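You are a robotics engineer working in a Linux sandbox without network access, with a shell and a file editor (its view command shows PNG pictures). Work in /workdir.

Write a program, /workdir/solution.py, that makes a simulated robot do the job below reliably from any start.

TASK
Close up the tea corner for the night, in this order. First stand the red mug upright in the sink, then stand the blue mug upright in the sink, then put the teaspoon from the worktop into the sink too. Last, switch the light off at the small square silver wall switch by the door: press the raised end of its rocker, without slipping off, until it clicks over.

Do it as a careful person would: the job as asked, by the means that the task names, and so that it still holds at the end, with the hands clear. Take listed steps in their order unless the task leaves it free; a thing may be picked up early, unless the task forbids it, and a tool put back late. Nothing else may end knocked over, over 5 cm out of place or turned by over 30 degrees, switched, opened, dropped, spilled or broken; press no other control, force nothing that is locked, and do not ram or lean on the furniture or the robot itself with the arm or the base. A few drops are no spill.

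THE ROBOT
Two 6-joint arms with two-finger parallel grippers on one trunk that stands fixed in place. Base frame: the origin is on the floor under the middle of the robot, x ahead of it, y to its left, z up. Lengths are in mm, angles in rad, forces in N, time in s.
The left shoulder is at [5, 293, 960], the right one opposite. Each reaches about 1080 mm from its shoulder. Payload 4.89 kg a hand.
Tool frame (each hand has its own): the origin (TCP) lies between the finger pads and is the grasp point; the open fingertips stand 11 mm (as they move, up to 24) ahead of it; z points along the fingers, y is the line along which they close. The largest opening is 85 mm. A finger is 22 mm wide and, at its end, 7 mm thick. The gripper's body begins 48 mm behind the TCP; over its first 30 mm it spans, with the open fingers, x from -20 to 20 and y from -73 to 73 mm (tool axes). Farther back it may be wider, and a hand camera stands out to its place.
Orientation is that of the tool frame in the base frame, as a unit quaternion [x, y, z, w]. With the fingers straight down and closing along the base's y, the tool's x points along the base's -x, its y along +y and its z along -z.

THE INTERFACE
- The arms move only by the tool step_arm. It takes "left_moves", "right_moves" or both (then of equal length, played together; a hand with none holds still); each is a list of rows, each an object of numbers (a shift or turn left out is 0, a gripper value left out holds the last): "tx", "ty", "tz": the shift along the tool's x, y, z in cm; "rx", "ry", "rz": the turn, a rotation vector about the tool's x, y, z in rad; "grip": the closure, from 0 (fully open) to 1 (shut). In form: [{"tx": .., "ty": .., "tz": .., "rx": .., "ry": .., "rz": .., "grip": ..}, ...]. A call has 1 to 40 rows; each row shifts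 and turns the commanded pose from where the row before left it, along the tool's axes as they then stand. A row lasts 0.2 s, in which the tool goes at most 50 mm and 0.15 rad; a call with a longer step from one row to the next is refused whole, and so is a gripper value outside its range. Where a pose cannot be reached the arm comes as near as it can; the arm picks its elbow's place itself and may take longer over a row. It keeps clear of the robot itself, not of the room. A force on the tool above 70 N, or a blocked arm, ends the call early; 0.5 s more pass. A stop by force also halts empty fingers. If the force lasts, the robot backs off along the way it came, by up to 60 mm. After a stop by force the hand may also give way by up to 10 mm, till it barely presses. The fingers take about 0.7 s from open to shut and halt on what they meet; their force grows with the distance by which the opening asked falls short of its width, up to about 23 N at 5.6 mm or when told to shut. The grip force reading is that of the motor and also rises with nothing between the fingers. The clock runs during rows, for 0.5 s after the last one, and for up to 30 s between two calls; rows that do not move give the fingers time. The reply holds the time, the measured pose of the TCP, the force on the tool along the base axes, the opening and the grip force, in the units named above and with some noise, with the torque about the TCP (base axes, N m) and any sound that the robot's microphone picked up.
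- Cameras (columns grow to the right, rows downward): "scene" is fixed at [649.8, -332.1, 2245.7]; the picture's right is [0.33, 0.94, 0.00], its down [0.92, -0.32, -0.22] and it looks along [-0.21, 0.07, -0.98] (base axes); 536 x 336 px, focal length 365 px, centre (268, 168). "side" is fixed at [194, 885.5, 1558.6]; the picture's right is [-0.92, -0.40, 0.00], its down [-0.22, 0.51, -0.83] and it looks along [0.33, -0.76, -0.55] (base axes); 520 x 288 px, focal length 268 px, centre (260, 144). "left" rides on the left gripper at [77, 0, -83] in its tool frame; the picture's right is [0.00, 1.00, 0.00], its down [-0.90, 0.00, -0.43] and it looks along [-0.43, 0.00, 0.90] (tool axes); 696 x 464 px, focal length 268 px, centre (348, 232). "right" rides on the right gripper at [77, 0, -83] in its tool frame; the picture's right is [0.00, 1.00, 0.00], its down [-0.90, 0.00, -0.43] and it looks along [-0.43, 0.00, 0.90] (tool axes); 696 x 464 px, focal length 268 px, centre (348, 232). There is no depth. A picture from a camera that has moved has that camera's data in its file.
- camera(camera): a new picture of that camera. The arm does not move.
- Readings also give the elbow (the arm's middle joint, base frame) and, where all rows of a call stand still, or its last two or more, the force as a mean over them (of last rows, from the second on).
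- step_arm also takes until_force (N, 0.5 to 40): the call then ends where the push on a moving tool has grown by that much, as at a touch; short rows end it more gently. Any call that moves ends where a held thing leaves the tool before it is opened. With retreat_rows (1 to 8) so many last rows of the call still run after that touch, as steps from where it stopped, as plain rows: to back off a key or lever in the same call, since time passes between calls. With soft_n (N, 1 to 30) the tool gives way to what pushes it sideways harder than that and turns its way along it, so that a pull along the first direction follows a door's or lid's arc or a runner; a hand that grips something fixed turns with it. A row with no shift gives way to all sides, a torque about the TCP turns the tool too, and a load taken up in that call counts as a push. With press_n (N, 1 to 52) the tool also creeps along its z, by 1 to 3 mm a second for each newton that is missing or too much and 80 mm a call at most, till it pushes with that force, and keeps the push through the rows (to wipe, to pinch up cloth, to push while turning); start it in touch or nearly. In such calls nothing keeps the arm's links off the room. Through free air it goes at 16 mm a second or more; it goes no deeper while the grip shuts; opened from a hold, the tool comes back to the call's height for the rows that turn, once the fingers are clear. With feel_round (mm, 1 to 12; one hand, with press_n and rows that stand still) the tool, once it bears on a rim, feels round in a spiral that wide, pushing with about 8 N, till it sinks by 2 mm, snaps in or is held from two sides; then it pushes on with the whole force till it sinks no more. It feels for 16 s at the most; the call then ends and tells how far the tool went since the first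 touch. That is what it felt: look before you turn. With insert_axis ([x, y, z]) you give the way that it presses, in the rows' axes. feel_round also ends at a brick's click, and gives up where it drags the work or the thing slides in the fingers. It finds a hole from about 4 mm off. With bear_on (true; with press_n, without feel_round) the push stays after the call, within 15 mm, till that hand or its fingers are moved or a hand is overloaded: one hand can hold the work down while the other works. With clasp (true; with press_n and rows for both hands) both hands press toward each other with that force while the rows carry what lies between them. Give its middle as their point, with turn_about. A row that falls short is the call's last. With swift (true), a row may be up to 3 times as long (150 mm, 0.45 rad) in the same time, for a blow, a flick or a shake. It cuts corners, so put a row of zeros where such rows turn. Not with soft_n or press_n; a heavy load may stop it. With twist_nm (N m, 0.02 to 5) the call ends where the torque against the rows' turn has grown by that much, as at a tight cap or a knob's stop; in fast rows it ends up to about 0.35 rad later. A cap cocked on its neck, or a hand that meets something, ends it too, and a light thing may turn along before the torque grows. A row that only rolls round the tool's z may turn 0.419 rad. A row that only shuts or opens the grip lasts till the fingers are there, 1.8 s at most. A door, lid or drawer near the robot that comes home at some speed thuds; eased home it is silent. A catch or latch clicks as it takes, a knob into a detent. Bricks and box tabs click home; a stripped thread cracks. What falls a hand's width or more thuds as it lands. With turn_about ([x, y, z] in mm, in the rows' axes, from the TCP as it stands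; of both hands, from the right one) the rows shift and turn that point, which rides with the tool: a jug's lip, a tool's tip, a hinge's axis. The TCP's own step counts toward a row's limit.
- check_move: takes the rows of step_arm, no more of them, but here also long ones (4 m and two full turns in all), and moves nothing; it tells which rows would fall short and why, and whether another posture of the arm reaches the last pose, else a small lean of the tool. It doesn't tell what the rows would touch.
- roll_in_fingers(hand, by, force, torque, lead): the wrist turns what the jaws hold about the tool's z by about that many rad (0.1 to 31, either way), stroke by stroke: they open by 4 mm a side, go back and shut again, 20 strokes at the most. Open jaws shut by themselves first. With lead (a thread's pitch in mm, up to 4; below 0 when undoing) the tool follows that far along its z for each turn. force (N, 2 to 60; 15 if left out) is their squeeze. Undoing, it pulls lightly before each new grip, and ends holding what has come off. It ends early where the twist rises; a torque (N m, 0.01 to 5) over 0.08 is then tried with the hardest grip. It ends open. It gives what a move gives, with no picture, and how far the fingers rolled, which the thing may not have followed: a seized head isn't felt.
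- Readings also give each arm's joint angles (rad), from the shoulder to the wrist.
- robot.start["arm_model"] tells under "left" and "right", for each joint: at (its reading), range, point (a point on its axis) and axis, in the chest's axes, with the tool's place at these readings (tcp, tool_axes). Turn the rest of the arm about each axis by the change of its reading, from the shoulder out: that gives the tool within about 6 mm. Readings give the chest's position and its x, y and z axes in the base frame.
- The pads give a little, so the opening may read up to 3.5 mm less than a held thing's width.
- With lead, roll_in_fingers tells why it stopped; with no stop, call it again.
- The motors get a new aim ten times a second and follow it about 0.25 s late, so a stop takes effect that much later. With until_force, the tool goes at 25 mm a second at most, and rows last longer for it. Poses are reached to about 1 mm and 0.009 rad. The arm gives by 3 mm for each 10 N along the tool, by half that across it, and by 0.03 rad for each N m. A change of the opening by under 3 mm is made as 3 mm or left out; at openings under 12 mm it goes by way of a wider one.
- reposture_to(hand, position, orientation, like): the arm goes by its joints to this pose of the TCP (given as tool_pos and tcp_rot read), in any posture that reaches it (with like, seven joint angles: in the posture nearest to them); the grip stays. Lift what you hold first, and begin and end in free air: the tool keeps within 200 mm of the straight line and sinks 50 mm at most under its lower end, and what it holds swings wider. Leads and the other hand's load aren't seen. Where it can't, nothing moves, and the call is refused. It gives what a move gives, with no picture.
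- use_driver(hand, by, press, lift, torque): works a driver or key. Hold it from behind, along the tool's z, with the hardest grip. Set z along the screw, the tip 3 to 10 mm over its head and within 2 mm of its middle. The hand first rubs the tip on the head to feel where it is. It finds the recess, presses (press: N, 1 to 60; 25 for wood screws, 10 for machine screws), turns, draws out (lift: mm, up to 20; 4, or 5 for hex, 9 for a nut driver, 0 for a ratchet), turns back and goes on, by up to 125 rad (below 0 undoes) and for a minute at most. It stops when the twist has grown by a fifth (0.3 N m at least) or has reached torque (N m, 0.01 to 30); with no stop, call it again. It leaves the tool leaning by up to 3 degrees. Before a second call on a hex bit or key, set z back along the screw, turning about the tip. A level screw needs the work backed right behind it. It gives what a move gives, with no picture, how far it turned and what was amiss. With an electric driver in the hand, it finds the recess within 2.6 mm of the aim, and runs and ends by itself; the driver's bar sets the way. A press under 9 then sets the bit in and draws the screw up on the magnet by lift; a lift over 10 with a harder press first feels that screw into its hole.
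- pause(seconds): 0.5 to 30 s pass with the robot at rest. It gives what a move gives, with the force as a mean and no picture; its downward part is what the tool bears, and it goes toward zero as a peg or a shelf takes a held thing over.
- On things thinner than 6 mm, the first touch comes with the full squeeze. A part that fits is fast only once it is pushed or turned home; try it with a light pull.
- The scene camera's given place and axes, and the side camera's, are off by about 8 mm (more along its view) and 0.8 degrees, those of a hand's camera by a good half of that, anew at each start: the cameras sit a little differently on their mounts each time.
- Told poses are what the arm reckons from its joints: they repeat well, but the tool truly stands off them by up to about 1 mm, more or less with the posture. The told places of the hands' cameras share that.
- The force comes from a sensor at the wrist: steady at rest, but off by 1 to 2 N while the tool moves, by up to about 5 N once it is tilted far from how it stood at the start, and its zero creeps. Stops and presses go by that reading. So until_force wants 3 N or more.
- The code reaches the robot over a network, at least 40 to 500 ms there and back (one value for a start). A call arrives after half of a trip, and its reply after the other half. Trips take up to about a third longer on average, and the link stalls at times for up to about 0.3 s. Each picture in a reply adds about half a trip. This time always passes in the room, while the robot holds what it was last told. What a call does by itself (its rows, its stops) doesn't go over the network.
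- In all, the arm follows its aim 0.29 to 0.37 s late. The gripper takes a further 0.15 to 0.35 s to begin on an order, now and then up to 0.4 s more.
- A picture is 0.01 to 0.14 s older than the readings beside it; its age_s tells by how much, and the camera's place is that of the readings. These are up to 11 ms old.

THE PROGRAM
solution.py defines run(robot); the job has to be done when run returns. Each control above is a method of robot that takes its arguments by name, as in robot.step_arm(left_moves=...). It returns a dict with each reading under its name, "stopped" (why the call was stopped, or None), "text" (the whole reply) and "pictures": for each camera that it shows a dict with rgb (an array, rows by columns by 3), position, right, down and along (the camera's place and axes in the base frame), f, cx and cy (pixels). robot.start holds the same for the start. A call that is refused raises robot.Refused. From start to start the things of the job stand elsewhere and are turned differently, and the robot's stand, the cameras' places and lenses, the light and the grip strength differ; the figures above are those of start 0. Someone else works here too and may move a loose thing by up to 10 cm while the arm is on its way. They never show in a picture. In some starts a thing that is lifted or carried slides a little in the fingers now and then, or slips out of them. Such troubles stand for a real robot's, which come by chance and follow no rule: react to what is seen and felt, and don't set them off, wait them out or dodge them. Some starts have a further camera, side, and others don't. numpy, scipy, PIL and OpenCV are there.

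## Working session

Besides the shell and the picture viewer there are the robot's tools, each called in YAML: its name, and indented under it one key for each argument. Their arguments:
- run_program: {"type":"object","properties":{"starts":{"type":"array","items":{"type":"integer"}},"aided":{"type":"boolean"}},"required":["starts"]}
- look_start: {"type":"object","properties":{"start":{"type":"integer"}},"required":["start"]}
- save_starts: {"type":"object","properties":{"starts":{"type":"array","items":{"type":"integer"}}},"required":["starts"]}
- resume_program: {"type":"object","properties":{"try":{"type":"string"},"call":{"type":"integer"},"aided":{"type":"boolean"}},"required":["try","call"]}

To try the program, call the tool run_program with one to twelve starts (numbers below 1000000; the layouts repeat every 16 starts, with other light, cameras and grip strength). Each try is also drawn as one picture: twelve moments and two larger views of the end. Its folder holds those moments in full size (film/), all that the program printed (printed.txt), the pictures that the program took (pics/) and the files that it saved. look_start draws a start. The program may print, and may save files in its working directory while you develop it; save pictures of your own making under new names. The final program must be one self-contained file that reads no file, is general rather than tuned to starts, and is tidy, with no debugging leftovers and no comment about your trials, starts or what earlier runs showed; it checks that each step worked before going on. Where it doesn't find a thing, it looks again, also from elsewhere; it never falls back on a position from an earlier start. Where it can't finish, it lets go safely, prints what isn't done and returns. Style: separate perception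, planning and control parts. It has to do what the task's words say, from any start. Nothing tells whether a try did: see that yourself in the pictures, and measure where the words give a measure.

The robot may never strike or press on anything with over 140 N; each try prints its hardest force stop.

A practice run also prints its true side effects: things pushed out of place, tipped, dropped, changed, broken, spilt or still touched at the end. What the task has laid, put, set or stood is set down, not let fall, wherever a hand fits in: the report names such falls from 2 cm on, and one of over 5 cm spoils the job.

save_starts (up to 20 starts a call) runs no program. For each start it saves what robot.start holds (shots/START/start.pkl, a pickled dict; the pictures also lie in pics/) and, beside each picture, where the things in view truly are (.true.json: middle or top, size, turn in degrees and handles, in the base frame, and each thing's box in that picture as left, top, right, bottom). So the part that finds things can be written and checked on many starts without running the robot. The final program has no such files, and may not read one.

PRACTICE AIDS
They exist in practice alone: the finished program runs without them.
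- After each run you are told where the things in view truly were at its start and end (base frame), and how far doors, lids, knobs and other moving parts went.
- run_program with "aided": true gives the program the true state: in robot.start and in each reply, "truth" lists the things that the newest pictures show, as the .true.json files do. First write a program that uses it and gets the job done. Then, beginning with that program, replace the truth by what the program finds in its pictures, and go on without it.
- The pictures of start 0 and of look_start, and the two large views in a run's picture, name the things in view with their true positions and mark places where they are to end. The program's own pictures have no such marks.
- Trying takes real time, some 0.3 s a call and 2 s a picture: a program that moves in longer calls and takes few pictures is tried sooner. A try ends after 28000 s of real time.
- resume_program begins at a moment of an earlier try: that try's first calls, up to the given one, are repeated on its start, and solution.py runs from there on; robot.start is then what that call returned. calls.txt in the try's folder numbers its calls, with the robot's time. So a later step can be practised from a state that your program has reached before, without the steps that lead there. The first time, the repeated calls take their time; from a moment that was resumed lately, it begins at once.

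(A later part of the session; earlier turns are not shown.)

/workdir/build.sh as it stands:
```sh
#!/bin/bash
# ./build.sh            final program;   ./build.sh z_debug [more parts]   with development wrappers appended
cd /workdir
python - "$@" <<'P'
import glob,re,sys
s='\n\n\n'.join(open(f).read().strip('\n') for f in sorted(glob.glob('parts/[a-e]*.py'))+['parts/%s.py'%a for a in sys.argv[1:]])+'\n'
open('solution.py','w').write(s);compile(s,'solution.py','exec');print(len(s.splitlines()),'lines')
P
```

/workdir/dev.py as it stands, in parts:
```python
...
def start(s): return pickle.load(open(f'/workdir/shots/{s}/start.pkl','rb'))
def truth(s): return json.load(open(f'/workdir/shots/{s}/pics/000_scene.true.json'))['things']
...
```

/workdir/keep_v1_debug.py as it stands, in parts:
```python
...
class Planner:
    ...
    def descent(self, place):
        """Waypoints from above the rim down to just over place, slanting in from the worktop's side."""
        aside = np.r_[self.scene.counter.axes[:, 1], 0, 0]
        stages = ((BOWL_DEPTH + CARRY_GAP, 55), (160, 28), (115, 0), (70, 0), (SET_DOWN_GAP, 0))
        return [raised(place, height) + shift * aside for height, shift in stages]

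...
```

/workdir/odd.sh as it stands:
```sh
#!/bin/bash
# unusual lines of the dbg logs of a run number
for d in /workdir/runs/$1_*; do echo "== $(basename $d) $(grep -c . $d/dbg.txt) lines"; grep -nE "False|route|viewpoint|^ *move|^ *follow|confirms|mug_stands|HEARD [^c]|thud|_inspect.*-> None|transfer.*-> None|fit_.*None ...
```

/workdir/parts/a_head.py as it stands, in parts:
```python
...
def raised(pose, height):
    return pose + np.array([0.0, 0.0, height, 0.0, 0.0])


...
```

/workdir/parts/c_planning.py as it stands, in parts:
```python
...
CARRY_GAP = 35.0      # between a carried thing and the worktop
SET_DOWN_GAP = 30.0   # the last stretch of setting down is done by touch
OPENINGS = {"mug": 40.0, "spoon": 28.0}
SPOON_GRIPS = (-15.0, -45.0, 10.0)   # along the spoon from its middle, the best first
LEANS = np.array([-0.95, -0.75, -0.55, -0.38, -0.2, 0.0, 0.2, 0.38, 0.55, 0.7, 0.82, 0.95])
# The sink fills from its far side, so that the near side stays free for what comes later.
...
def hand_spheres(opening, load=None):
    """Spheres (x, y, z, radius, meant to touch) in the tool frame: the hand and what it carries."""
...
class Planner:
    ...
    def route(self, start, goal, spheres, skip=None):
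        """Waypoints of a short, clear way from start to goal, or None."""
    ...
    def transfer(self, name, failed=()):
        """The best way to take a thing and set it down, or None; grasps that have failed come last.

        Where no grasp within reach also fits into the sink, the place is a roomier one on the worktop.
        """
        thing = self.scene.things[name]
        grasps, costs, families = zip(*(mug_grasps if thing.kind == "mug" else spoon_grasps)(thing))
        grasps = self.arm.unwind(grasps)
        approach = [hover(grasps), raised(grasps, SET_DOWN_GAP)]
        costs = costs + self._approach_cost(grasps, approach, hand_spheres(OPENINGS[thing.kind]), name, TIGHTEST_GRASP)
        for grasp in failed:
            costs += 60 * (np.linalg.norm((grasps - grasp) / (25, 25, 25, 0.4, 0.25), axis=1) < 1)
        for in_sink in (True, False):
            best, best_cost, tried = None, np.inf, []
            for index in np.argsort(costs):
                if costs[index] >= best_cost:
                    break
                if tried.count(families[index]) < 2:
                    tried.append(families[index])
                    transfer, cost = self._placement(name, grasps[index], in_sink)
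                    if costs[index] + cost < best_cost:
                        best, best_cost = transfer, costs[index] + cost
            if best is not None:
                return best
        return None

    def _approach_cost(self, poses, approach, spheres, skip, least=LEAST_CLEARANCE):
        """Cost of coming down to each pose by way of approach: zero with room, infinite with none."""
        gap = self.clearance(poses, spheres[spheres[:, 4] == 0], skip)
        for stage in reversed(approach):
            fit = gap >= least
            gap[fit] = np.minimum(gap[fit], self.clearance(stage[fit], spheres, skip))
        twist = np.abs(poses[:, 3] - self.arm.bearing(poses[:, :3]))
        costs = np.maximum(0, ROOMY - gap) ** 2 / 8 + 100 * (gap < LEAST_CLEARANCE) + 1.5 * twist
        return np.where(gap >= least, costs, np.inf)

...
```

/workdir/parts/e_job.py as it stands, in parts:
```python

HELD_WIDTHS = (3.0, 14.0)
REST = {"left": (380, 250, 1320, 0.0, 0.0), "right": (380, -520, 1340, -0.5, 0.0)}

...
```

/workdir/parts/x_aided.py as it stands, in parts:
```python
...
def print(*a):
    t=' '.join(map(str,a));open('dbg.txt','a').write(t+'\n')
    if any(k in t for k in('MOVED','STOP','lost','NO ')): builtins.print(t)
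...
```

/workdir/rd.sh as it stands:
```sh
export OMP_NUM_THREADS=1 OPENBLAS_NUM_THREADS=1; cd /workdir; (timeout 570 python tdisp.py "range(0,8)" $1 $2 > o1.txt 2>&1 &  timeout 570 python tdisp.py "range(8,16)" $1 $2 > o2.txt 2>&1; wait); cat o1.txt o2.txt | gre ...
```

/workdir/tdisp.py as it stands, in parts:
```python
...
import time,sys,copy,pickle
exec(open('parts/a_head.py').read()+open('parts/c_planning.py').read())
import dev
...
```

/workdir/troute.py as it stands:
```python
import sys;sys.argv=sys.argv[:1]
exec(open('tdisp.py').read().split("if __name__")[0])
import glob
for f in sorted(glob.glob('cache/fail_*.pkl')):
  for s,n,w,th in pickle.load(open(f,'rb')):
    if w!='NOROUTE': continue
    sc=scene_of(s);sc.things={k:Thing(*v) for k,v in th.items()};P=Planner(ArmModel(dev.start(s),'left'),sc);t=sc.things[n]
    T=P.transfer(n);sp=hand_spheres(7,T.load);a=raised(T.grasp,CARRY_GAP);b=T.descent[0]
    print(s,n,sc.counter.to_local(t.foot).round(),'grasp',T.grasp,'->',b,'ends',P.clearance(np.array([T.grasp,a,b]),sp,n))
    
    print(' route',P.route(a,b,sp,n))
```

View /workdir/viz/ksw.png

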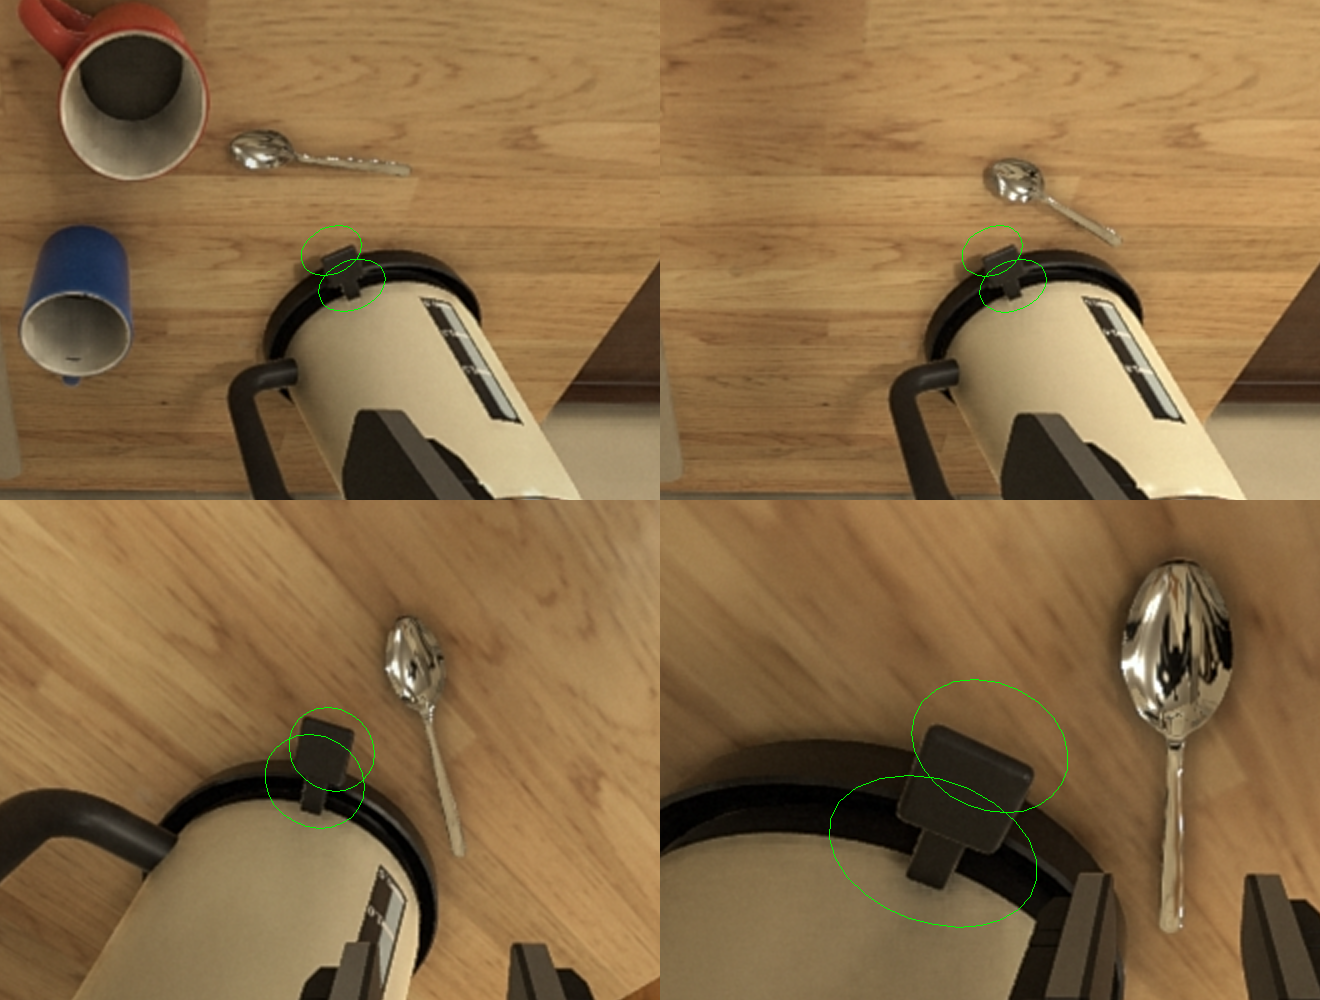

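```bash
cd /workdir && python - <<'E'
import glob,re,dev,numpy as np
for f in sorted(glob.glob('runs/0*/dbg.txt')):
    s=int(re.search(r'start(\d+)',f).group(1));t=open(f).read()
    m=re.search(r'find_kettle -> kettle@\[(.*?)\]/(-?\d+)',t)
    if not m: continue
    c=np.array(dev.truth(s%16)[1]['top'][:2]);print(s,(np.array(m.group(1).split(),float)[:2]-c-(55,603)).round(),m.group(2),end=' | ')
E
```

```text
33 [ 0. -1.] -90 | 34 [ 1. -2.] -93 | 35 [ 4. -1.] -93 | 36 [ 5. -1.] -93 | 37 [ 4. -2.] -88 | 38 [ 3. -2.] -95 | 39 [4. 0.] -93 | 40 [ 5. -1.] -93 | 41 [4. 0.] -93 | 42 [ 2. -4.] -95 | 43 [ 5. -0.] -90 | 44 [ 2. -2.] -93 | 45 [ 5. -1.] -90 | 46 [ 6. -1.] -90 | 47 [ 0. -3.] -93 | 48 [4. 2.] -93 | 49 [ 3. -2.] -93 | 50 [ 4. -2.] -93 | 51 [ 1. -6.] -98 | 52 [ 2. -1.] -93 | 53 [5. 0.] -93 | 0 [-0. -4.] -93 | 1 [ 4. -1.] -95 | 2 [ 4. -2.] -93 | 3 [ 4. -0.] -90 | 4 [ 4. -1.] -93 | 5 [ 3. -2.] -90 | 10 [ 2. -2.] -85 | 12 [ 2. -2.] -93 | 15 [4. 0.] -93 | 4 [ 6. -1.] -93 | 5 [ 3. -2.] -90 | 7 [ 3. -1.] -90 | 10 [ 2. -2.] -85 | 12 [ 2. -2.] -93 | 15 [ 4. -1.] -95 | 4 [ 6. -1.] -93 | 5 [ 3. -2.] -90 | 7 [ 3. -1.] -90 | 
```

```bash
cd /workdir && python - <<'E'
p='parts/c_planning.py';s=open(p).read()
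s=s.replace('''                    if costs[index] + cost < best_cost:
                        best, best_cost = transfer, costs[index] + cost
''','''                    if costs[index] + cost < best_cost and self._has_route(name, transfer):
                        best, best_cost = transfer, costs[index] + cost
''')
s=s.replace('''    def _approach_cost(self''','''    def _has_route(self, name, transfer):
        spheres = hand_spheres(HELD_WIDTHS[1], transfer.load)
        return self.route(raised(transfer.grasp, CARRY_GAP), transfer.descent[0], spheres, name) is not None

    def _approach_cost(self''')
s=s.replace('''OPENINGS = {"mug": 40.0, "spoon": 28.0}
''','''OPENINGS = {"mug": 40.0, "spoon": 28.0}
HELD_WIDTHS = (3.0, 14.0)            # the opening reads between these on a mug's wall or the spoon's handle
''')
open(p,'w').write(s)
p='parts/e_job.py';s=open(p).read()
s=s.replace("HELD_WIDTHS = (3.0, 14.0)\n","")
open(p,'w').write(s)
E
time python troute.py; bash rd.sh blue 36
```

```text
4 blue [172. 396.   0.] grasp [ 930.98  158.   1006.      0.06    0.95] -> [ 701.8   111.6  1076.      0.      0.95] ends [-3.   22.42 67.  ]
 route [array([ 892.01,  135.5 , 1041.  ,    0.06,    0.95]), array([ 701.8 ,  111.6 , 1076.  ,    0.  ,    0.95]), array([ 701.8 ,  111.6 , 1076.  ,    0.  ,    0.95])]
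11 blue [ 77. 406.   0.] grasp [818.77 220.64 994.    -0.56   0.  ] -> [ 694.04 -102.46 1029.      0.7     0.  ] ends [-3.   15.51 42.23]
 route [array([ 857.74,  198.14, 1029.  ,   -0.56,    0.  ]), array([ 694.04, -102.46, 1029.  ,    0.7 ,    0.  ]), array([ 694.04, -102.46, 1029.  ,    0.7 ,    0.  ])]
15 blue [152. 408.   0.] grasp [894.61 284.24 994.     0.53   0.  ] -> [ 694.04  -67.54 1029.     -0.7     0.  ] ends [-3.   10.08 60.74]
 route [array([ 894.61,  239.24, 1029.  ,    0.53,    0.  ]), array([ 694.04,  -67.54, 1029.  ,   -0.7 ,    0.  ]), array([ 694.04,  -67.54, 1029.  ,   -0.7 ,    0.  ])]
10 blue NONE dir 20 [229. 384.] base [1040.  229.] yaw -143
10 blue NONE dir 40 [212. 414.] base [1023.  259.] yaw -157
15 blue NONE dir 60 [202. 425.] base [963. 270.] yaw -156
16 layouts 358 cases 206 s
real	0m4.169s
user	0m4.159s
sys	0m0.149s
```

```bash
cd /workdir && ./build.sh z_debug
```

```text
1545 lines
```

run_program:
  starts: [54,55,56,57,58,59,60,61,62,63,64,65]

```text
start 54: the program ran to its end; ended at 165 s after 95 calls; force stops 0; side effects: none; picture: runs/018_start54/film.png
truly, at the start (base frame, mm): mug middle [540.0, 177.0, 957.0], turned 169.0 degrees; sink bowl inside top [761.0, -205.0, 740.0], turned -90.0 degrees; mug middle [714.0, 174.0, 957.0], turned -175.0 degrees; teaspoon middle [553.0, 473.0, 917.0], turned -19.0 degrees; door light switch rocker middle [560.0, -936.0, 1243.0], turned to 7.0 degrees (shut -7.0, open 7.0)
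truly, at the end (base frame, mm): mug middle [675.0, -287.0, 787.0], turned -163.0 degrees; sink bowl inside top [761.0, -205.0, 740.0], turned -90.0 degrees; mug middle [659.0, -170.0, 787.0], turned 142.0 degrees; teaspoon middle [771.0, -81.0, 747.0], turned 0.0 degrees; door light switch rocker middle [560.0, -936.0, 1243.0], turned to -7.0 degrees (shut -7.0, open 7.0)
truly, parts that move: door light switch rocker turns from -7 (shut) to 7 (open) degrees: 7 at the start, -7 to 7 on the way, -7 at the end; kettle lid turns from 0 (shut) to 82 (open) degrees: -0 at the start, -0 to -0 on the way, -0 at the end; kettle switch turns from 0 (shut) to 14 (open) degrees: 0 at the start, 0 to 0 on the way, 0 at the end; tap spout turns from 0 (shut) to 60 (open) degrees: 0 at the start, 0 to 0 on the way, 0 at the end; tap lever turns from 0 (shut) to 40 (open) degrees: 0 at the start, 0 to 0 on the way, 0 at the end; top tea counter drawer slides from 0 (shut) to 475 (open) mm: 0 at the start, 0 to 0 on the way, 0 at the end; second tea counter drawer slides from 0 (shut) to 475 (open) mm: 0 at the start, 0 to 0 on the way, 0 at the end; left tea counter sink cupboard door turns from 0 (shut) to 94 (open) degrees: 0 at the start, 0 to 0 on the way, 0 at the end
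Both mugs stand in the sink, the teaspoon lies in it, and the light is off.

start 55: the program ran to its end; ended at 188 s after 92 calls; force stops 0; side effects: none; picture: runs/018_start55/film.png
truly, at the start (base frame, mm): mug middle [627.0, 266.0, 957.0], turned -128.0 degrees; sink bowl inside top [811.0, -105.0, 740.0], turned -90.0 degrees; mug middle [811.0, 242.0, 957.0], turned -7.0 degrees; teaspoon middle [698.0, 420.0, 917.0], turned -100.0 degrees; door light switch rocker middle [610.0, -836.0, 1243.0], turned to 7.0 degrees (shut -7.0, open 7.0)
truly, at the end (base frame, mm): mug middle [731.0, -216.0, 787.0], turned -128.0 degrees; sink bowl inside top [811.0, -105.0, 740.0], turned -90.0 degrees; mug middle [712.0, -93.0, 787.0], turned -125.0 degrees; teaspoon middle [804.0, 19.0, 747.0], turned 178.0 degrees; door light switch rocker middle [610.0, -836.0, 1243.0], turned to -7.0 degrees (shut -7.0, open 7.0)
truly, parts that move: door light switch rocker turns from -7 (shut) to 7 (open) degrees: 7 at the start, -7 to 7 on the way, -7 at the end; kettle lid turns from 0 (shut) to 82 (open) degrees: -0 at the start, -0 to -0 on the way, -0 at the end; kettle switch turns from 0 (shut) to 14 (open) degrees: 0 at the start, 0 to 0 on the way, 0 at the end; tap spout turns from 0 (shut) to 60 (open) degrees: 0 at the start, 0 to 0 on the way, 0 at the end; tap lever turns from 0 (shut) to 40 (open) degrees: 0 at the start, 0 to 0 on the way, 0 at the end; top tea counter drawer slides from 0 (shut) to 475 (open) mm: 0 at the start, 0 to 0 on the way, 0 at the end; second tea counter drawer slides from 0 (shut) to 475 (open) mm: 0 at the start, 0 to 0 on the way, 0 at the end; third tea counter drawer slides from 0 (shut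) to 475 (open) mm: 0 at the start, 0 to 0 on the way, 0 at the end
Both mugs stand in the sink, the teaspoon lies in it, and the light is off.

start 56: the program ran to its end; ended at 167 s after 95 calls; force stops 0; side effects: none; picture: runs/018_start56/film.png
truly, at the start (base frame, mm): mug middle [468.0, 278.0, 957.0], turned -56.0 degrees; sink bowl inside top [711.0, -105.0, 740.0], turned -90.0 degrees; mug middle [715.0, 236.0, 957.0], turned 96.0 degrees; teaspoon middle [507.0, 533.0, 917.0], turned 16.0 degrees; door light switch rocker middle [510.0, -836.0, 1243.0], turned to 7.0 degrees (shut -7.0, open 7.0)
truly, at the end (base frame, mm): mug middle [631.0, -214.0, 787.0], turned -126.0 degrees; sink bowl inside top [711.0, -105.0, 740.0], turned -90.0 degrees; mug middle [611.0, -65.0, 787.0], turned 132.0 degrees; teaspoon middle [723.0, 23.0, 747.0], turned 1.0 degrees; door light switch rocker middle [510.0, -836.0, 1243.0], turned to -7.0 degrees (shut -7.0, open 7.0)
truly, parts that move: door light switch rocker turns from -7 (shut) to 7 (open) degrees: 7 at the start, -7 to 7 on the way, -7 at the end; kettle lid turns from 0 (shut) to 82 (open) degrees: -0 at the start, -0 to -0 on the way, -0 at the end; kettle switch turns from 0 (shut) to 14 (open) degrees: 0 at the start, 0 to 0 on the way, 0 at the end; tap spout turns from 0 (shut) to 60 (open) degrees: 0 at the start, 0 to 0 on the way, 0 at the end; tap lever turns from 0 (shut) to 40 (open) degrees: 0 at the start, 0 to 0 on the way, 0 at the end; top tea counter drawer slides from 0 (shut) to 475 (open) mm: 0 at the start, 0 to 0 on the way, 0 at the end; second tea counter drawer slides from 0 (shut) to 475 (open) mm: 0 at the start, 0 to 0 on the way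, 0 at the end; left tea counter sink cupboard door turns from 0 (shut) to 94 (open) degrees: 0 at the start, 0 to 0 on the way, 0 at the end
Both mugs stand in the sink, the teaspoon lies in it, and the light is off.

start 57: the program ran to its end; ended at 189 s after 93 calls; force stops 0; side effects: none; picture: runs/018_start57/film.png
truly, at the start (base frame, mm): mug middle [581.0, 230.0, 957.0], turned -98.0 degrees; sink bowl inside top [761.0, -155.0, 740.0], turned -90.0 degrees; mug middle [704.0, 162.0, 957.0], turned 0.0 degrees; teaspoon middle [483.0, 455.0, 917.0], turned -118.0 degrees; door light switch rocker middle [560.0, -886.0, 1243.0], turned to 7.0 degrees (shut -7.0, open 7.0)
truly, at the end (base frame, mm): mug middle [682.0, -267.0, 787.0], turned -125.0 degrees; sink bowl inside top [761.0, -155.0, 740.0], turned -90.0 degrees; mug middle [686.0, -146.0, 787.0], turned -52.0 degrees; teaspoon middle [751.0, -30.0, 747.0], turned 160.0 degrees; door light switch rocker middle [560.0, -886.0, 1243.0], turned to -7.0 degrees (shut -7.0, open 7.0)
truly, parts that move: door light switch rocker turns from -7 (shut) to 7 (open) degrees: 7 at the start, -7 to 7 on the way, -7 at the end; kettle lid turns from 0 (shut) to 82 (open) degrees: -0 at the start, -0 to -0 on the way, -0 at the end; kettle switch turns from 0 (shut) to 14 (open) degrees: 0 at the start, 0 to 0 on the way, 0 at the end; tap spout turns from 0 (shut) to 60 (open) degrees: 0 at the start, 0 to 0 on the way, 0 at the end; tap lever turns from 0 (shut) to 40 (open) degrees: 0 at the start, 0 to 0 on the way, 0 at the end; top tea counter drawer slides from 0 (shut) to 475 (open) mm: 0 at the start, 0 to 0 on the way, 0 at the end; second tea counter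 drawer slides from 0 (shut) to 475 (open) mm: 0 at the start, 0 to 0 on the way, 0 at the end; left tea counter sink cupboard door turns from 0 (shut) to 94 (open) degrees: 0 at the start, 0 to 0 on the way, 0 at the end
Both mugs stand in the sink, the teaspoon lies in it, and the light is off.

start 58: the program ran to its end; ended at 198 s after 91 calls; force stops 0; side effects: none; picture: runs/018_start58/film.png
truly, at the start (base frame, mm): mug middle [672.0, 178.0, 957.0], turned -6.0 degrees; sink bowl inside top [811.0, -155.0, 740.0], turned -90.0 degrees; mug middle [931.0, 183.0, 957.0], turned -143.0 degrees; teaspoon middle [659.0, 290.0, 917.0], turned 1.0 degrees; door light switch rocker middle [610.0, -886.0, 1243.0], turned to 7.0 degrees (shut -7.0, open 7.0)
truly, at the end (base frame, mm): mug middle [712.0, -264.0, 787.0], turned -127.0 degrees; sink bowl inside top [811.0, -155.0, 740.0], turned -90.0 degrees; mug middle [731.0, -137.0, 787.0], turned 129.0 degrees; teaspoon middle [804.0, -31.0, 747.0], turned -21.0 degrees; door light switch rocker middle [610.0, -886.0, 1243.0], turned to -7.0 degrees (shut -7.0, open 7.0)
truly, parts that move: door light switch rocker turns from -7 (shut) to 7 (open) degrees: 7 at the start, -7 to 7 on the way, -7 at the end; kettle lid turns from 0 (shut) to 82 (open) degrees: -0 at the start, -0 to -0 on the way, -0 at the end; kettle switch turns from 0 (shut) to 14 (open) degrees: 0 at the start, 0 to 0 on the way, 0 at the end; tap spout turns from 0 (shut) to 60 (open) degrees: 0 at the start, 0 to 0 on the way, 0 at the end; tap lever turns from 0 (shut) to 40 (open) degrees: 0 at the start, 0 to 0 on the way, 0 at the end; top tea counter drawer slides from 0 (shut) to 475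 (open) mm: 0 at the start, 0 to 0 on the way, 0 at the end; second tea counter drawer slides from 0 (shut) to 475 (open) mm: 0 at the start, 0 to 0 on the way, 0 at the end; right tea counter sink cupboard door turns from 0 (shut) to 94 (open) degrees: 0 at the start, 0 to 0 on the way, 0 at the end
Both mugs stand in the sink, the teaspoon lies in it, and the light is off.

start 59: the program ran to its end; ended at 171 s after 91 calls; force stops 0; side effects: none; picture: runs/018_start59/film.png
truly, at the start (base frame, mm): mug middle [649.0, 154.0, 957.0], turned -179.0 degrees; sink bowl inside top [761.0, -155.0, 740.0], turned -90.0 degrees; mug middle [825.0, 171.0, 957.0], turned 76.0 degrees; teaspoon middle [524.0, 490.0, 917.0], turned 8.0 degrees; door light switch rocker middle [560.0, -886.0, 1243.0], turned to 7.0 degrees (shut -7.0, open 7.0)
truly, at the end (base frame, mm): mug middle [682.0, -267.0, 787.0], turned -124.0 degrees; sink bowl inside top [761.0, -155.0, 740.0], turned -90.0 degrees; mug middle [689.0, -139.0, 787.0], turned -24.0 degrees; teaspoon middle [770.0, -31.0, 747.0], turned 0.0 degrees; door light switch rocker middle [560.0, -886.0, 1243.0], turned to -7.0 degrees (shut -7.0, open 7.0)
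truly, parts that move: door light switch rocker turns from -7 (shut) to 7 (open) degrees: 7 at the start, -7 to 7 on the way, -7 at the end; kettle lid turns from 0 (shut) to 82 (open) degrees: -0 at the start, -0 to -0 on the way, -0 at the end; kettle switch turns from 0 (shut) to 14 (open) degrees: 0 at the start, 0 to 0 on the way, 0 at the end; tap spout turns from 0 (shut) to 60 (open) degrees: 0 at the start, 0 to 0 on the way, 0 at the end; tap lever turns from 0 (shut) to 40 (open) degrees: 0 at the start, 0 to 0 on the way, 0 at the end; top tea counter drawer slides from 0 (shut) to 475 (open) mm: 0 at the start, 0 to 0 on the way, 0 at the end; second tea counter drawer slides from 0 (shut) to 475 (open) mm: 0 at the start, 0 to 0 on the way, 0 at the end; left tea counter sink cupboard door turns from 0 (shut) to 94 (open) degrees: 0 at the start, 0 to 0 on the way, 0 at the end
Both mugs stand in the sink, the teaspoon lies in it, and the light is off.

start 60: the program ran to its end; ended at 204 s after 96 calls; force stops 0; side effects: none; picture: runs/018_start60/film.png
truly, at the start (base frame, mm): mug middle [542.0, 128.0, 957.0], turned -55.0 degrees; sink bowl inside top [811.0, -205.0, 740.0], turned -90.0 degrees; mug middle [885.0, 173.0, 957.0], turned 164.0 degrees; teaspoon middle [646.0, 464.0, 917.0], turned 156.0 degrees; door light switch rocker middle [610.0, -936.0, 1243.0], turned to 7.0 degrees (shut -7.0, open 7.0)
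truly, at the end (base frame, mm): mug middle [709.0, -294.0, 787.0], turned -139.0 degrees; sink bowl inside top [811.0, -205.0, 740.0], turned -90.0 degrees; mug middle [751.0, -169.0, 787.0], turned 54.0 degrees; teaspoon middle [762.0, -81.0, 747.0], turned -140.0 degrees; door light switch rocker middle [610.0, -936.0, 1243.0], turned to -7.0 degrees (shut -7.0, open 7.0)
truly, parts that move: door light switch rocker turns from -7 (shut) to 7 (open) degrees: 7 at the start, -7 to 7 on the way, -7 at the end; kettle lid turns from 0 (shut) to 82 (open) degrees: -0 at the start, -0 to -0 on the way, -0 at the end; kettle switch turns from 0 (shut) to 14 (open) degrees: 0 at the start, 0 to 0 on the way, 0 at the end; tap spout turns from 0 (shut) to 60 (open) degrees: 0 at the start, 0 to 0 on the way, 0 at the end; tap lever turns from 0 (shut) to 40 (open) degrees: 0 at the start, 0 to 0 on the way, 0 at the end; top tea counter drawer slides from 0 (shut) to 475 (open) mm: 0 at the start, 0 to 0 on the way, 0 at the end; left tea counter sink cupboard door turns from 0 (shut) to 94 (open) degrees: 0 at the start, 0 to 0 on the way, 0 at the end; second tea counter drawer slides from 0 (shut) to 475 (open) mm: 0 at the start, 0 to 0 on the way, 0 at the end
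Both mugs stand in the sink, the teaspoon lies in it, and the light is off.

start 61: the program ran to its end; ended at 167 s after 91 calls; force stops 0; side effects: none; picture: runs/018_start61/film.png
truly, at the start (base frame, mm): mug middle [533.0, 264.0, 957.0], turned 88.0 degrees; sink bowl inside top [761.0, -155.0, 740.0], turned -90.0 degrees; mug middle [759.0, 190.0, 957.0], turned 4.0 degrees; teaspoon middle [518.0, 395.0, 917.0], turned 173.0 degrees; door light switch rocker middle [560.0, -886.0, 1243.0], turned to 7.0 degrees (shut -7.0, open 7.0)
truly, at the end (base frame, mm): mug middle [688.0, -257.0, 787.0], turned -21.0 degrees; sink bowl inside top [761.0, -155.0, 740.0], turned -90.0 degrees; mug middle [686.0, -143.0, 787.0], turned -47.0 degrees; teaspoon middle [755.0, -30.0, 747.0], turned 160.0 degrees; door light switch rocker middle [560.0, -886.0, 1243.0], turned to -7.0 degrees (shut -7.0, open 7.0)
truly, parts that move: door light switch rocker turns from -7 (shut) to 7 (open) degrees: 7 at the start, -7 to 7 on the way, -7 at the end; kettle lid turns from 0 (shut) to 82 (open) degrees: -0 at the start, -0 to -0 on the way, -0 at the end; kettle switch turns from 0 (shut) to 14 (open) degrees: 0 at the start, 0 to 0 on the way, 0 at the end; tap spout turns from 0 (shut) to 60 (open) degrees: 0 at the start, 0 to 0 on the way, 0 at the end; tap lever turns from 0 (shut) to 40 (open) degrees: 0 at the start, 0 to 0 on the way, 0 at the end; top tea counter drawer slides from 0 (shut) to 475 (open) mm: 0 at the start, 0 to 0 on the way, 0 at the end; second tea counter drawer slides from 0 (shut) to 475 (open) mm: 0 at the start, 0 to 0 on the way, 0 at the end; right tea counter sink cupboard door turns from 0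 (shut) to 94 (open) degrees: 0 at the start, 0 to 0 on the way, 0 at the end
Both mugs stand in the sink, the teaspoon lies in it, and the light is off.

start 62: the program ran to its end; ended at 180 s after 92 calls; force stops 0; side effects: none; picture: runs/018_start62/film.png
truly, at the start (base frame, mm): mug middle [552.0, 127.0, 957.0], turned 74.0 degrees; sink bowl inside top [761.0, -205.0, 740.0], turned -90.0 degrees; mug middle [751.0, 117.0, 957.0], turned 99.0 degrees; teaspoon middle [614.0, 391.0, 917.0], turned -24.0 degrees; door light switch rocker middle [560.0, -936.0, 1243.0], turned to 7.0 degrees (shut -7.0, open 7.0)
truly, at the end (base frame, mm): mug middle [689.0, -307.0, 787.0], turned -17.0 degrees; sink bowl inside top [761.0, -205.0, 740.0], turned -90.0 degrees; mug middle [660.0, -185.0, 787.0], turned 64.0 degrees; teaspoon middle [773.0, -82.0, 747.0], turned -20.0 degrees; door light switch rocker middle [560.0, -936.0, 1243.0], turned to -7.0 degrees (shut -7.0, open 7.0)
truly, parts that move: door light switch rocker turns from -7 (shut) to 7 (open) degrees: 7 at the start, -7 to 7 on the way, -7 at the end; kettle lid turns from 0 (shut) to 82 (open) degrees: -0 at the start, -0 to -0 on the way, -0 at the end; kettle switch turns from 0 (shut) to 14 (open) degrees: 0 at the start, 0 to 0 on the way, 0 at the end; tap spout turns from 0 (shut) to 60 (open) degrees: 0 at the start, 0 to 0 on the way, 0 at the end; tap lever turns from 0 (shut) to 40 (open) degrees: 0 at the start, 0 to 0 on the way, 0 at the end; top tea counter drawer slides from 0 (shut) to 475 (open) mm: 0 at the start, 0 to 0 on the way, 0 at the end; right tea counter sink cupboard door turns from 0 (shut) to 94 (open) degrees: 0 at the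 start, 0 to 0 on the way, 0 at the end; second tea counter drawer slides from 0 (shut) to 475 (open) mm: 0 at the start, 0 to 0 on the way, 0 at the end
Both mugs stand in the sink, the teaspoon lies in it, and the light is off.

start 63: the program ran to its end; ended at 175 s after 97 calls; force stops 0; side effects: none; picture: runs/018_start63/film.png
truly, at the start (base frame, mm): mug middle [587.0, 179.0, 957.0], turned -113.0 degrees; sink bowl inside top [761.0, -155.0, 740.0], turned -90.0 degrees; mug middle [894.0, 180.0, 957.0], turned -170.0 degrees; teaspoon middle [688.0, 247.0, 917.0], turned 89.0 degrees; door light switch rocker middle [560.0, -886.0, 1243.0], turned to 7.0 degrees (shut -7.0, open 7.0)
truly, at the end (base frame, mm): mug middle [681.0, -266.0, 787.0], turned -126.0 degrees; sink bowl inside top [761.0, -155.0, 740.0], turned -90.0 degrees; mug middle [680.0, -135.0, 787.0], turned 63.0 degrees; teaspoon middle [748.0, -31.0, 747.0], turned 180.0 degrees; door light switch rocker middle [560.0, -886.0, 1243.0], turned to -7.0 degrees (shut -7.0, open 7.0)
truly, parts that move: door light switch rocker turns from -7 (shut) to 7 (open) degrees: 7 at the start, -7 to 7 on the way, -7 at the end; kettle lid turns from 0 (shut) to 82 (open) degrees: -0 at the start, -0 to -0 on the way, -0 at the end; kettle switch turns from 0 (shut) to 14 (open) degrees: 0 at the start, 0 to 0 on the way, 0 at the end; tap spout turns from 0 (shut) to 60 (open) degrees: 0 at the start, 0 to 0 on the way, 0 at the end; tap lever turns from 0 (shut) to 40 (open) degrees: 0 at the start, 0 to 0 on the way, 0 at the end; top tea counter drawer slides from 0 (shut) to 475 (open) mm: 0 at the start, 0 to 0 on the way, 0 at the end; second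 tea counter drawer slides from 0 (shut) to 475 (open) mm: 0 at the start, 0 to 0 on the way, 0 at the end; left tea counter sink cupboard door turns from 0 (shut) to 94 (open) degrees: 0 at the start, 0 to 0 on the way, 0 at the end
Both mugs stand in the sink, the teaspoon lies in it, and the light is off.

start 64: the program ran to its end; ended at 167 s after 91 calls; force stops 0; side effects: none; picture: runs/018_start64/film.png
truly, at the start (base frame, mm): mug middle [478.0, 242.0, 957.0], turned 35.0 degrees; sink bowl inside top [711.0, -105.0, 740.0], turned -90.0 degrees; mug middle [685.0, 287.0, 957.0], turned 160.0 degrees; teaspoon middle [493.0, 508.0, 917.0], turned 78.0 degrees; door light switch rocker middle [510.0, -836.0, 1243.0], turned to 7.0 degrees (shut -7.0, open 7.0)
truly, at the end (base frame, mm): mug middle [629.0, -216.0, 787.0], turned -63.0 degrees; sink bowl inside top [711.0, -105.0, 740.0], turned -90.0 degrees; mug middle [609.0, -69.0, 787.0], turned 137.0 degrees; teaspoon middle [724.0, 21.0, 747.0], turned 1.0 degrees; door light switch rocker middle [510.0, -836.0, 1243.0], turned to -7.0 degrees (shut -7.0, open 7.0)
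truly, parts that move: door light switch rocker turns from -7 (shut) to 7 (open) degrees: 7 at the start, -7 to 7 on the way, -7 at the end; kettle lid turns from 0 (shut) to 82 (open) degrees: -0 at the start, -0 to -0 on the way, -0 at the end; kettle switch turns from 0 (shut) to 14 (open) degrees: 0 at the start, 0 to 0 on the way, 0 at the end; tap spout turns from 0 (shut) to 60 (open) degrees: 0 at the start, 0 to 0 on the way, 0 at the end; tap lever turns from 0 (shut) to 40 (open) degrees: 0 at the start, 0 to 0 on the way, 0 at the end; top tea counter drawer slides from 0 (shut) to 475 (open) mm: 0 at the start, 0 to 0 on the way, 0 at the end; right tea counter sink cupboard door turns from 0 (shut) to 94 (open) degrees: 0 at the start, 0 to 0 on the way, 0 at the end; second tea counter drawer slides from 0 (shut) to 475 (open) mm: 0 at the start, 0 to 0 on the way, 0 at the end
Both mugs stand in the sink, the teaspoon lies in it, and the light is off.

start 65: the program ran to its end; ended at 168 s after 91 calls; force stops 0; side effects: none; picture: runs/018_start65/film.png
truly, at the start (base frame, mm): mug middle [559.0, 218.0, 957.0], turned -147.0 degrees; sink bowl inside top [811.0, -155.0, 740.0], turned -90.0 degrees; mug middle [794.0, 159.0, 957.0], turned -95.0 degrees; teaspoon middle [657.0, 459.0, 917.0], turned 145.0 degrees; door light switch rocker middle [610.0, -886.0, 1243.0], turned to 7.0 degrees (shut -7.0, open 7.0)
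truly, at the end (base frame, mm): mug middle [729.0, -243.0, 787.0], turned -142.0 degrees; sink bowl inside top [811.0, -155.0, 740.0], turned -90.0 degrees; mug middle [713.0, -143.0, 787.0], turned -128.0 degrees; teaspoon middle [802.0, -30.0, 747.0], turned 159.0 degrees; door light switch rocker middle [610.0, -886.0, 1243.0], turned to -7.0 degrees (shut -7.0, open 7.0)
truly, parts that move: door light switch rocker turns from -7 (shut) to 7 (open) degrees: 7 at the start, -7 to 7 on the way, -7 at the end; kettle lid turns from 0 (shut) to 82 (open) degrees: -0 at the start, -0 to -0 on the way, -0 at the end; kettle switch turns from 0 (shut) to 14 (open) degrees: 0 at the start, 0 to 0 on the way, 0 at the end; tap spout turns from 0 (shut) to 60 (open) degrees: 0 at the start, 0 to 0 on the way, 0 at the end; tap lever turns from 0 (shut) to 40 (open) degrees: 0 at the start, 0 to 0 on the way, 0 at the end; top tea counter drawer slides from 0 (shut) to 475 (open) mm: 0 at the start, 0 to 0 on the way, 0 at the end; second tea counter drawer slides from 0 (shut) to 475 (open) mm: 0 at the start, 0 to 0 on the way, 0 at the end; third tea counter drawer slides from 0 (shut) to 475 (open) mm: 0 at the start, 0 to 0 on the way, 0 at the end
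Both mugs stand in the sink, the teaspoon lies in it, and the light is off.
```

```bash
cd /workdir; cp solution.py keep_v2_debug.py; ./odd.sh 018; grep -h "is_holding" runs/018_*/dbg.txt | sed 's/.* o//;s/ f.*//' | sort -n | uniq -c | tr '\n' ' '
```

```text
== 018_start54 65 lines
25:_reach blue -> False | [ 729.7  211.  1053. ] o40.0 f[ 0.2 -0.1  0. ]
== 018_start55 58 lines
== 018_start56 64 lines
10:_reach red -> False | [ 441.9  324.2 1051.7] o39.7 f[ 0.3 -0.4  0. ]
== 018_start57 58 lines
== 018_start58 59 lines
== 018_start59 59 lines
== 018_start60 63 lines
23:_reach blue -> False | [ 896.8  132.  1053.9] o40.5 f[0.1 0.2 0. ]
== 018_start61 59 lines
== 018_start62 59 lines
== 018_start63 64 lines
11:_reach red -> False | [ 606.7  228.1 1053.5] o40.0 f[0.1 1.5 1.1]
== 018_start64 58 lines
== 018_start65 59 lines
      3 5.7       3 5.9       9 6.0       3 6.3       9 6.4       9 6.5      12 6.7       6 6.8       3 7.2       3 7.3       6 7.5      15 7.6       9 7.7       6 7.9       9 8.0       1 9.1       2 9.7 
```

View /workdir/runs/018_start60/film.png

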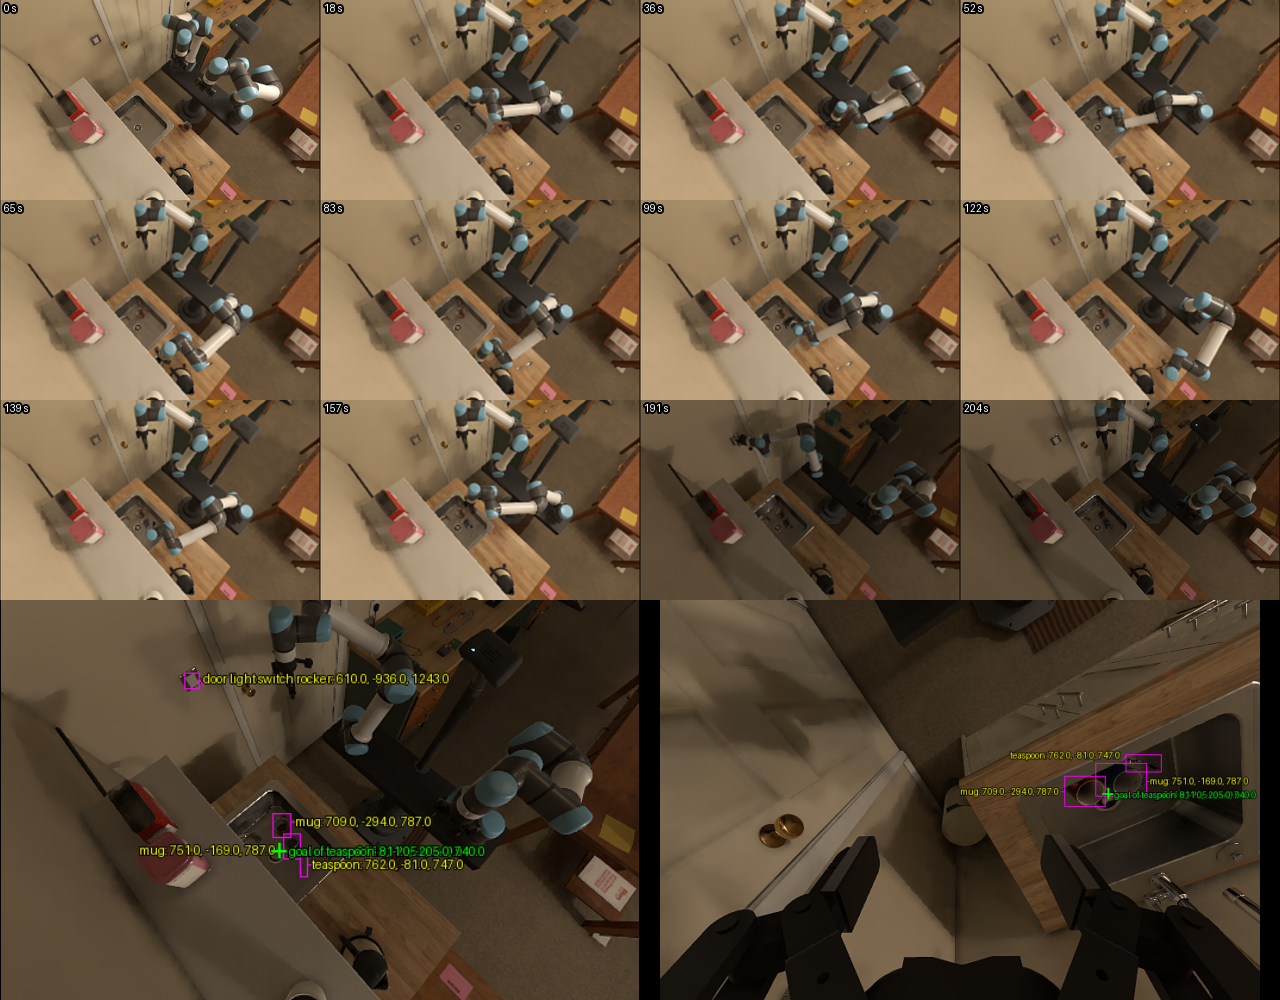

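```bash
cd /workdir && cat > slide.py <<'E'
import glob,re,sys,numpy as np
for f in sorted(glob.glob('runs/%s_*/dbg.txt'%sys.argv[1])):
    s=re.search(r'start(\d+)',f).group(1);z=None;o=[]
    for l in open(f):
        m=re.match(r' *(_take|_set_down) (\w+) -> True \| \[(.*?)\] o([\d.]+)',l)
        if m:
            p=np.array(m.group(3).split(),float)
            if m.group(1)=='_take': z=p[2];w=m.group(4)
            else: o.append('%s %+.1f (w%s)'%(m.group(2),p[2]-z+170,w))
    print(s,*o)
E
python slide.py '01[018]'; cat runs/018_start60/dbg.txt | cut -c1-170 | sed -n 8,48p
```

```text
34 red +0.2 (w7.1) blue +1.4 (w5.3) spoon +0.0 (w7.1)
35 red +0.1 (w6.8) blue +0.9 (w6.0) spoon -0.2 (w7.2)
36 red +0.6 (w8.0) blue +0.1 (w6.6) spoon +0.0 (w7.7)
37 red +0.2 (w7.1) blue -0.1 (w8.5) spoon +0.0 (w8.1)
38 red -0.2 (w8.0) blue +1.8 (w6.4) spoon -0.4 (w7.0)
39 red +0.1 (w6.7) blue +2.1 (w5.2) spoon -0.1 (w7.1)
40 red +1.2 (w5.6) blue +1.2 (w5.6) spoon -0.4 (w7.1)
41 red +0.5 (w6.8) blue +1.3 (w6.5) spoon +0.3 (w7.6)
42 red +0.3 (w8.0) blue +0.5 (w7.6) spoon +0.2 (w7.2)
43 red -0.1 (w6.8) blue +1.6 (w6.1) spoon -0.1 (w7.2)
44 red +0.3 (w8.5) blue -0.2 (w6.8) spoon +0.1 (w7.1)
45 red +0.5 (w7.2) blue +1.2 (w6.0) spoon -0.2 (w7.5)
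46 red -0.4 (w6.8) blue +0.3 (w5.9) spoon -0.4 (w7.1)
47 red +0.2 (w6.7) blue +1.2 (w6.7) spoon -0.3 (w7.8)
48 red +1.5 (w5.9) blue +1.5 (w5.5) spoon +0.1 (w7.7)
49 red +0.5 (w8.0) blue +1.7 (w6.4) spoon +0.0 (w7.6)
50 red +0.6 (w7.1) blue +1.6 (w5.6) spoon -0.1 (w7.1)
51 red +0.5 (w6.9) blue +1.4 (w5.9) spoon +0.0 (w7.3)
52 red +0.1 (w7.7) blue +1.9 (w6.0) spoon +0.2 (w7.7)
53 red +0.2 (w7.1) blue -0.2 (w8.0) spoon -0.2 (w7.6)
54 red +0.1 (w7.5) blue +1.0 (w5.7) spoon -0.4 (w7.3)
55 red +0.2 (w6.8) blue +0.8 (w6.0) spoon -0.1 (w6.0)
56 red -1.0 (w6.4) blue +1.6 (w6.4) spoon -0.9 (w7.7)
57 red +0.6 (w6.7) blue +1.8 (w6.0) spoon +0.0 (w7.7)
58 red +0.3 (w8.0) blue +0.0 (w8.0) spoon -0.1 (w7.6)
59 red +0.0 (w6.8) blue +1.1 (w6.5) spoon +0.0 (w7.2)
60 red +0.0 (w8.0) blue +0.2 (w9.7) spoon -0.3 (w7.6)
61 red -0.4 (w6.7) blue +1.0 (w6.4) spoon -0.5 (w7.5)
62 red +0.1 (w7.9) blue +1.1 (w6.5) spoon -0.2 (w7.6)
63 red +0.3 (w6.7) blue -0.5 (w6.7) spoon +0.1 (w7.7)
64 red +1.3 (w6.3) blue +0.9 (w5.9) spoon -0.2 (w7.6)
65 red +0.1 (w7.9) blue +1.3 (w6.5) spoon +0.2 (w7.6)
_inspect red -> True | [ 513.8  133.7 1138.7] o40.5 f[ 0.2 -0.1 -0.2]
transfer red -> T([514.9 173.  993.1   0.5] lean 0.38 -> [ 750.  -262.6  823.1   -1. ]) 
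 _observe red -> mug@[533.3 143.5 909.1]/304 | [ 514.4  172.9 1054.2] o40.5 f[-0.1 -0.8  0.5]
_reach red -> True | [ 515.6  172.7 1054.1] o40.5 f[ 0.  -0.4  0.8]
 is_holding -> True | [515.7 172.8 993.5] o8.0 f[-0.8 -0.4  1.3]
_take red -> True | [515.7 172.8 993.5] o8.0 f[-0.8 -0.4  1.3]
  is_holding -> True | [ 750.  -262.4  853.3] o8.0 f[ 0.5  0.  -3.5]
  is_holding -> True | [ 749.9 -262.4  823.3] o8.0 f[ 0.  -0.2 -2.6]
 _set_down red -> True | [ 750.2 -262.6  823.5] o32.5 f[ 0.  -0.3 -0.4]
_carry red -> True | [ 750.4 -208.8 1028. ] o32.5 f[ 0.4  0.1 -1.2]
 _observe red -> mug@[ 720.7 -281.9  739.1]/220 | [ 674.3 -168.2 1131.6] o84.7 f[ 0.3 -0.5 -0.3]
_search red -> None | [ 674.3 -168.2 1131.6] o84.7 f[ 0.3 -0.5 -0.3]
 _observe blue -> mug@[901.9 168.1 909.1]/160 | [ 862.2  165.6 1136.9] o40.5 f[ 0.1 -0.2  0.3]
_inspect blue -> True | [ 862.2  165.6 1136.9] o40.5 f[ 0.1 -0.2  0.3]
transfer blue -> T([896.  133.4 993.1  -0.1] lean 0.20 -> [ 780.  -156.2  823.1    0. ]) 
_reach blue -> False | [ 896.8  132.  1053.9] o40.5 f[0.1 0.2 0. ]
 transfer blue -> T([896.  133.4 993.1  -0.1] lean 0.20 -> [ 780.  -156.2  823.1    0. ]) 
 _observe blue -> mug@[967.7 197.3 909.1]/160 | [ 865.6  162.1 1136.8] o40.5 f[ 0.2  0.  -0.3]
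_inspect blue -> True | [ 865.6  162.1 1136.8] o40.5 f[ 0.2  0.  -0.3]
transfer blue -> T([967.1 164.  999.6   0.1] lean 0.70 -> [ 708.9 -172.4  829.6   -1.7]) 
 _observe blue -> mug@[969.7 198.6 909.1]/160 | [ 959.2  161.4 1070.9] o40.5 f[-0.2 -0.3  0. ]
_reach blue -> True | [ 960.6  163.  1071.3] o40.5 f[-0.4 -0.7 -0.2]
 is_holding -> True | [ 969.9  163.3 1000.8] o9.7 f[ 0.1 -0.8  0. ]
_take blue -> True | [ 969.9  163.3 1000.8] o9.7 f[ 0.1 -0.8  0. ]
  is_holding -> True | [ 709.  -173.7  859.2] o9.1 f[ 0.1  0.  -4.5]
  is_holding -> True | [ 708.4 -174.   831. ] o9.7 f[ 0.4  0.1 -4.4]
 _set_down blue -> True | [ 708.4 -174.   831. ] o31.9 f[ 0.4  0.2 -1.6]
_carry blue -> True | [ 710.4 -118.3 1035.5] o31.9 f[ 0.3  0.2 -2.2]
 _observe blue -> mug@[ 739.4 -182.9  739.1]/52 | [ 675.6 -167.4 1131.6] o85.1 f[-0.1 -0.5 -0.3]
_search blue -> None | [ 675.6 -167.4 1131.6] o85.1 f[-0.1 -0.5 -0.3]
 transfer spoon -> T([665.4 453.2 936.3  -0.5] lean -0.20 -> [775.6 -68.9 766.3   0.7]) 
 _observe spoon -> spoon@[645.7 463.8 909.1]/157 | [ 632.2  470.9 1138.3] o27.9 f[ 0.4 -0.2 -0.1]
_inspect spoon -> True | [ 632.2  470.9 1138.3] o27.9 f[ 0.4 -0.2 -0.1]
transfer spoon -> T([663.1 456.5 936.3  -0.4] lean -0.20 -> [775.6 -68.9 766.3   0.7]) 
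 _observe spoon -> spoon@[645.7 463.8 909.1]/157 | [663.2 456.1 996.2] o27.9 f[ 0.3 -0.2  0.2]
_reach spoon -> True | [663.1 456.2 996.4] o27.9 f[ 0.1 -0.2  0.2]
 _feel_down_to -> True | [663.7 456.5 937.4] o27.9 f[0.1 0.2 0. ]
 is_holding -> True | [663.6 456.5 937.4] o7.6 f[-0.1  0.2  0.3]
_take spoon -> True | [663.6 456.5 937.4] o7.6 f[-0.1  0.2  0.3]
  is_holding -> True | [776.5 -69.2 797.2] o7.6 f[ 0.1  0.1 -0.6]
  is_holding -> True | [776.5 -69.1 767.1] o7.6 f[0.5 0.1 0. ]
```

```bash
cd /workdir && tail -22 runs/018_start60/calls.txt | cut -c1-220; for d in runs/01[018]_*; do awk '/camera.*right/{n++} {a[NR]=$0} END{}' $d/calls.txt; done; grep -c "" runs/018_*/calls.txt | tr '\n' ' '
```

```text
75 161.0 s step_arm
76 161.3 s camera
77 163.0 s pause
78 166.9 s step_arm
79 170.3 s step_arm
80 170.7 s camera
81 173.6 s step_arm
82 173.9 s camera
83 178.2 s step_arm
84 178.6 s camera
85 181.0 s step_arm
86 181.3 s camera
87 183.5 s step_arm
88 186.3 s step_arm
89 191.0 s step_arm
90 193.6 s step_arm
91 195.6 s step_arm
92 196.0 s camera
93 197.5 s pause
94 198.9 s step_arm
95 200.3 s pause
96 203.9 s step_arm
runs/018_start54/calls.txt:95 runs/018_start55/calls.txt:92 runs/018_start56/calls.txt:95 runs/018_start57/calls.txt:93 runs/018_start58/calls.txt:91 runs/018_start59/calls.txt:91 runs/018_start60/calls.txt:96 runs/018_start61/calls.txt:91 runs/018_start62/calls.txt:92 runs/018_start63/calls.txt:97 runs/018_start64/calls.txt:91 runs/018_start65/calls.txt:91 
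```

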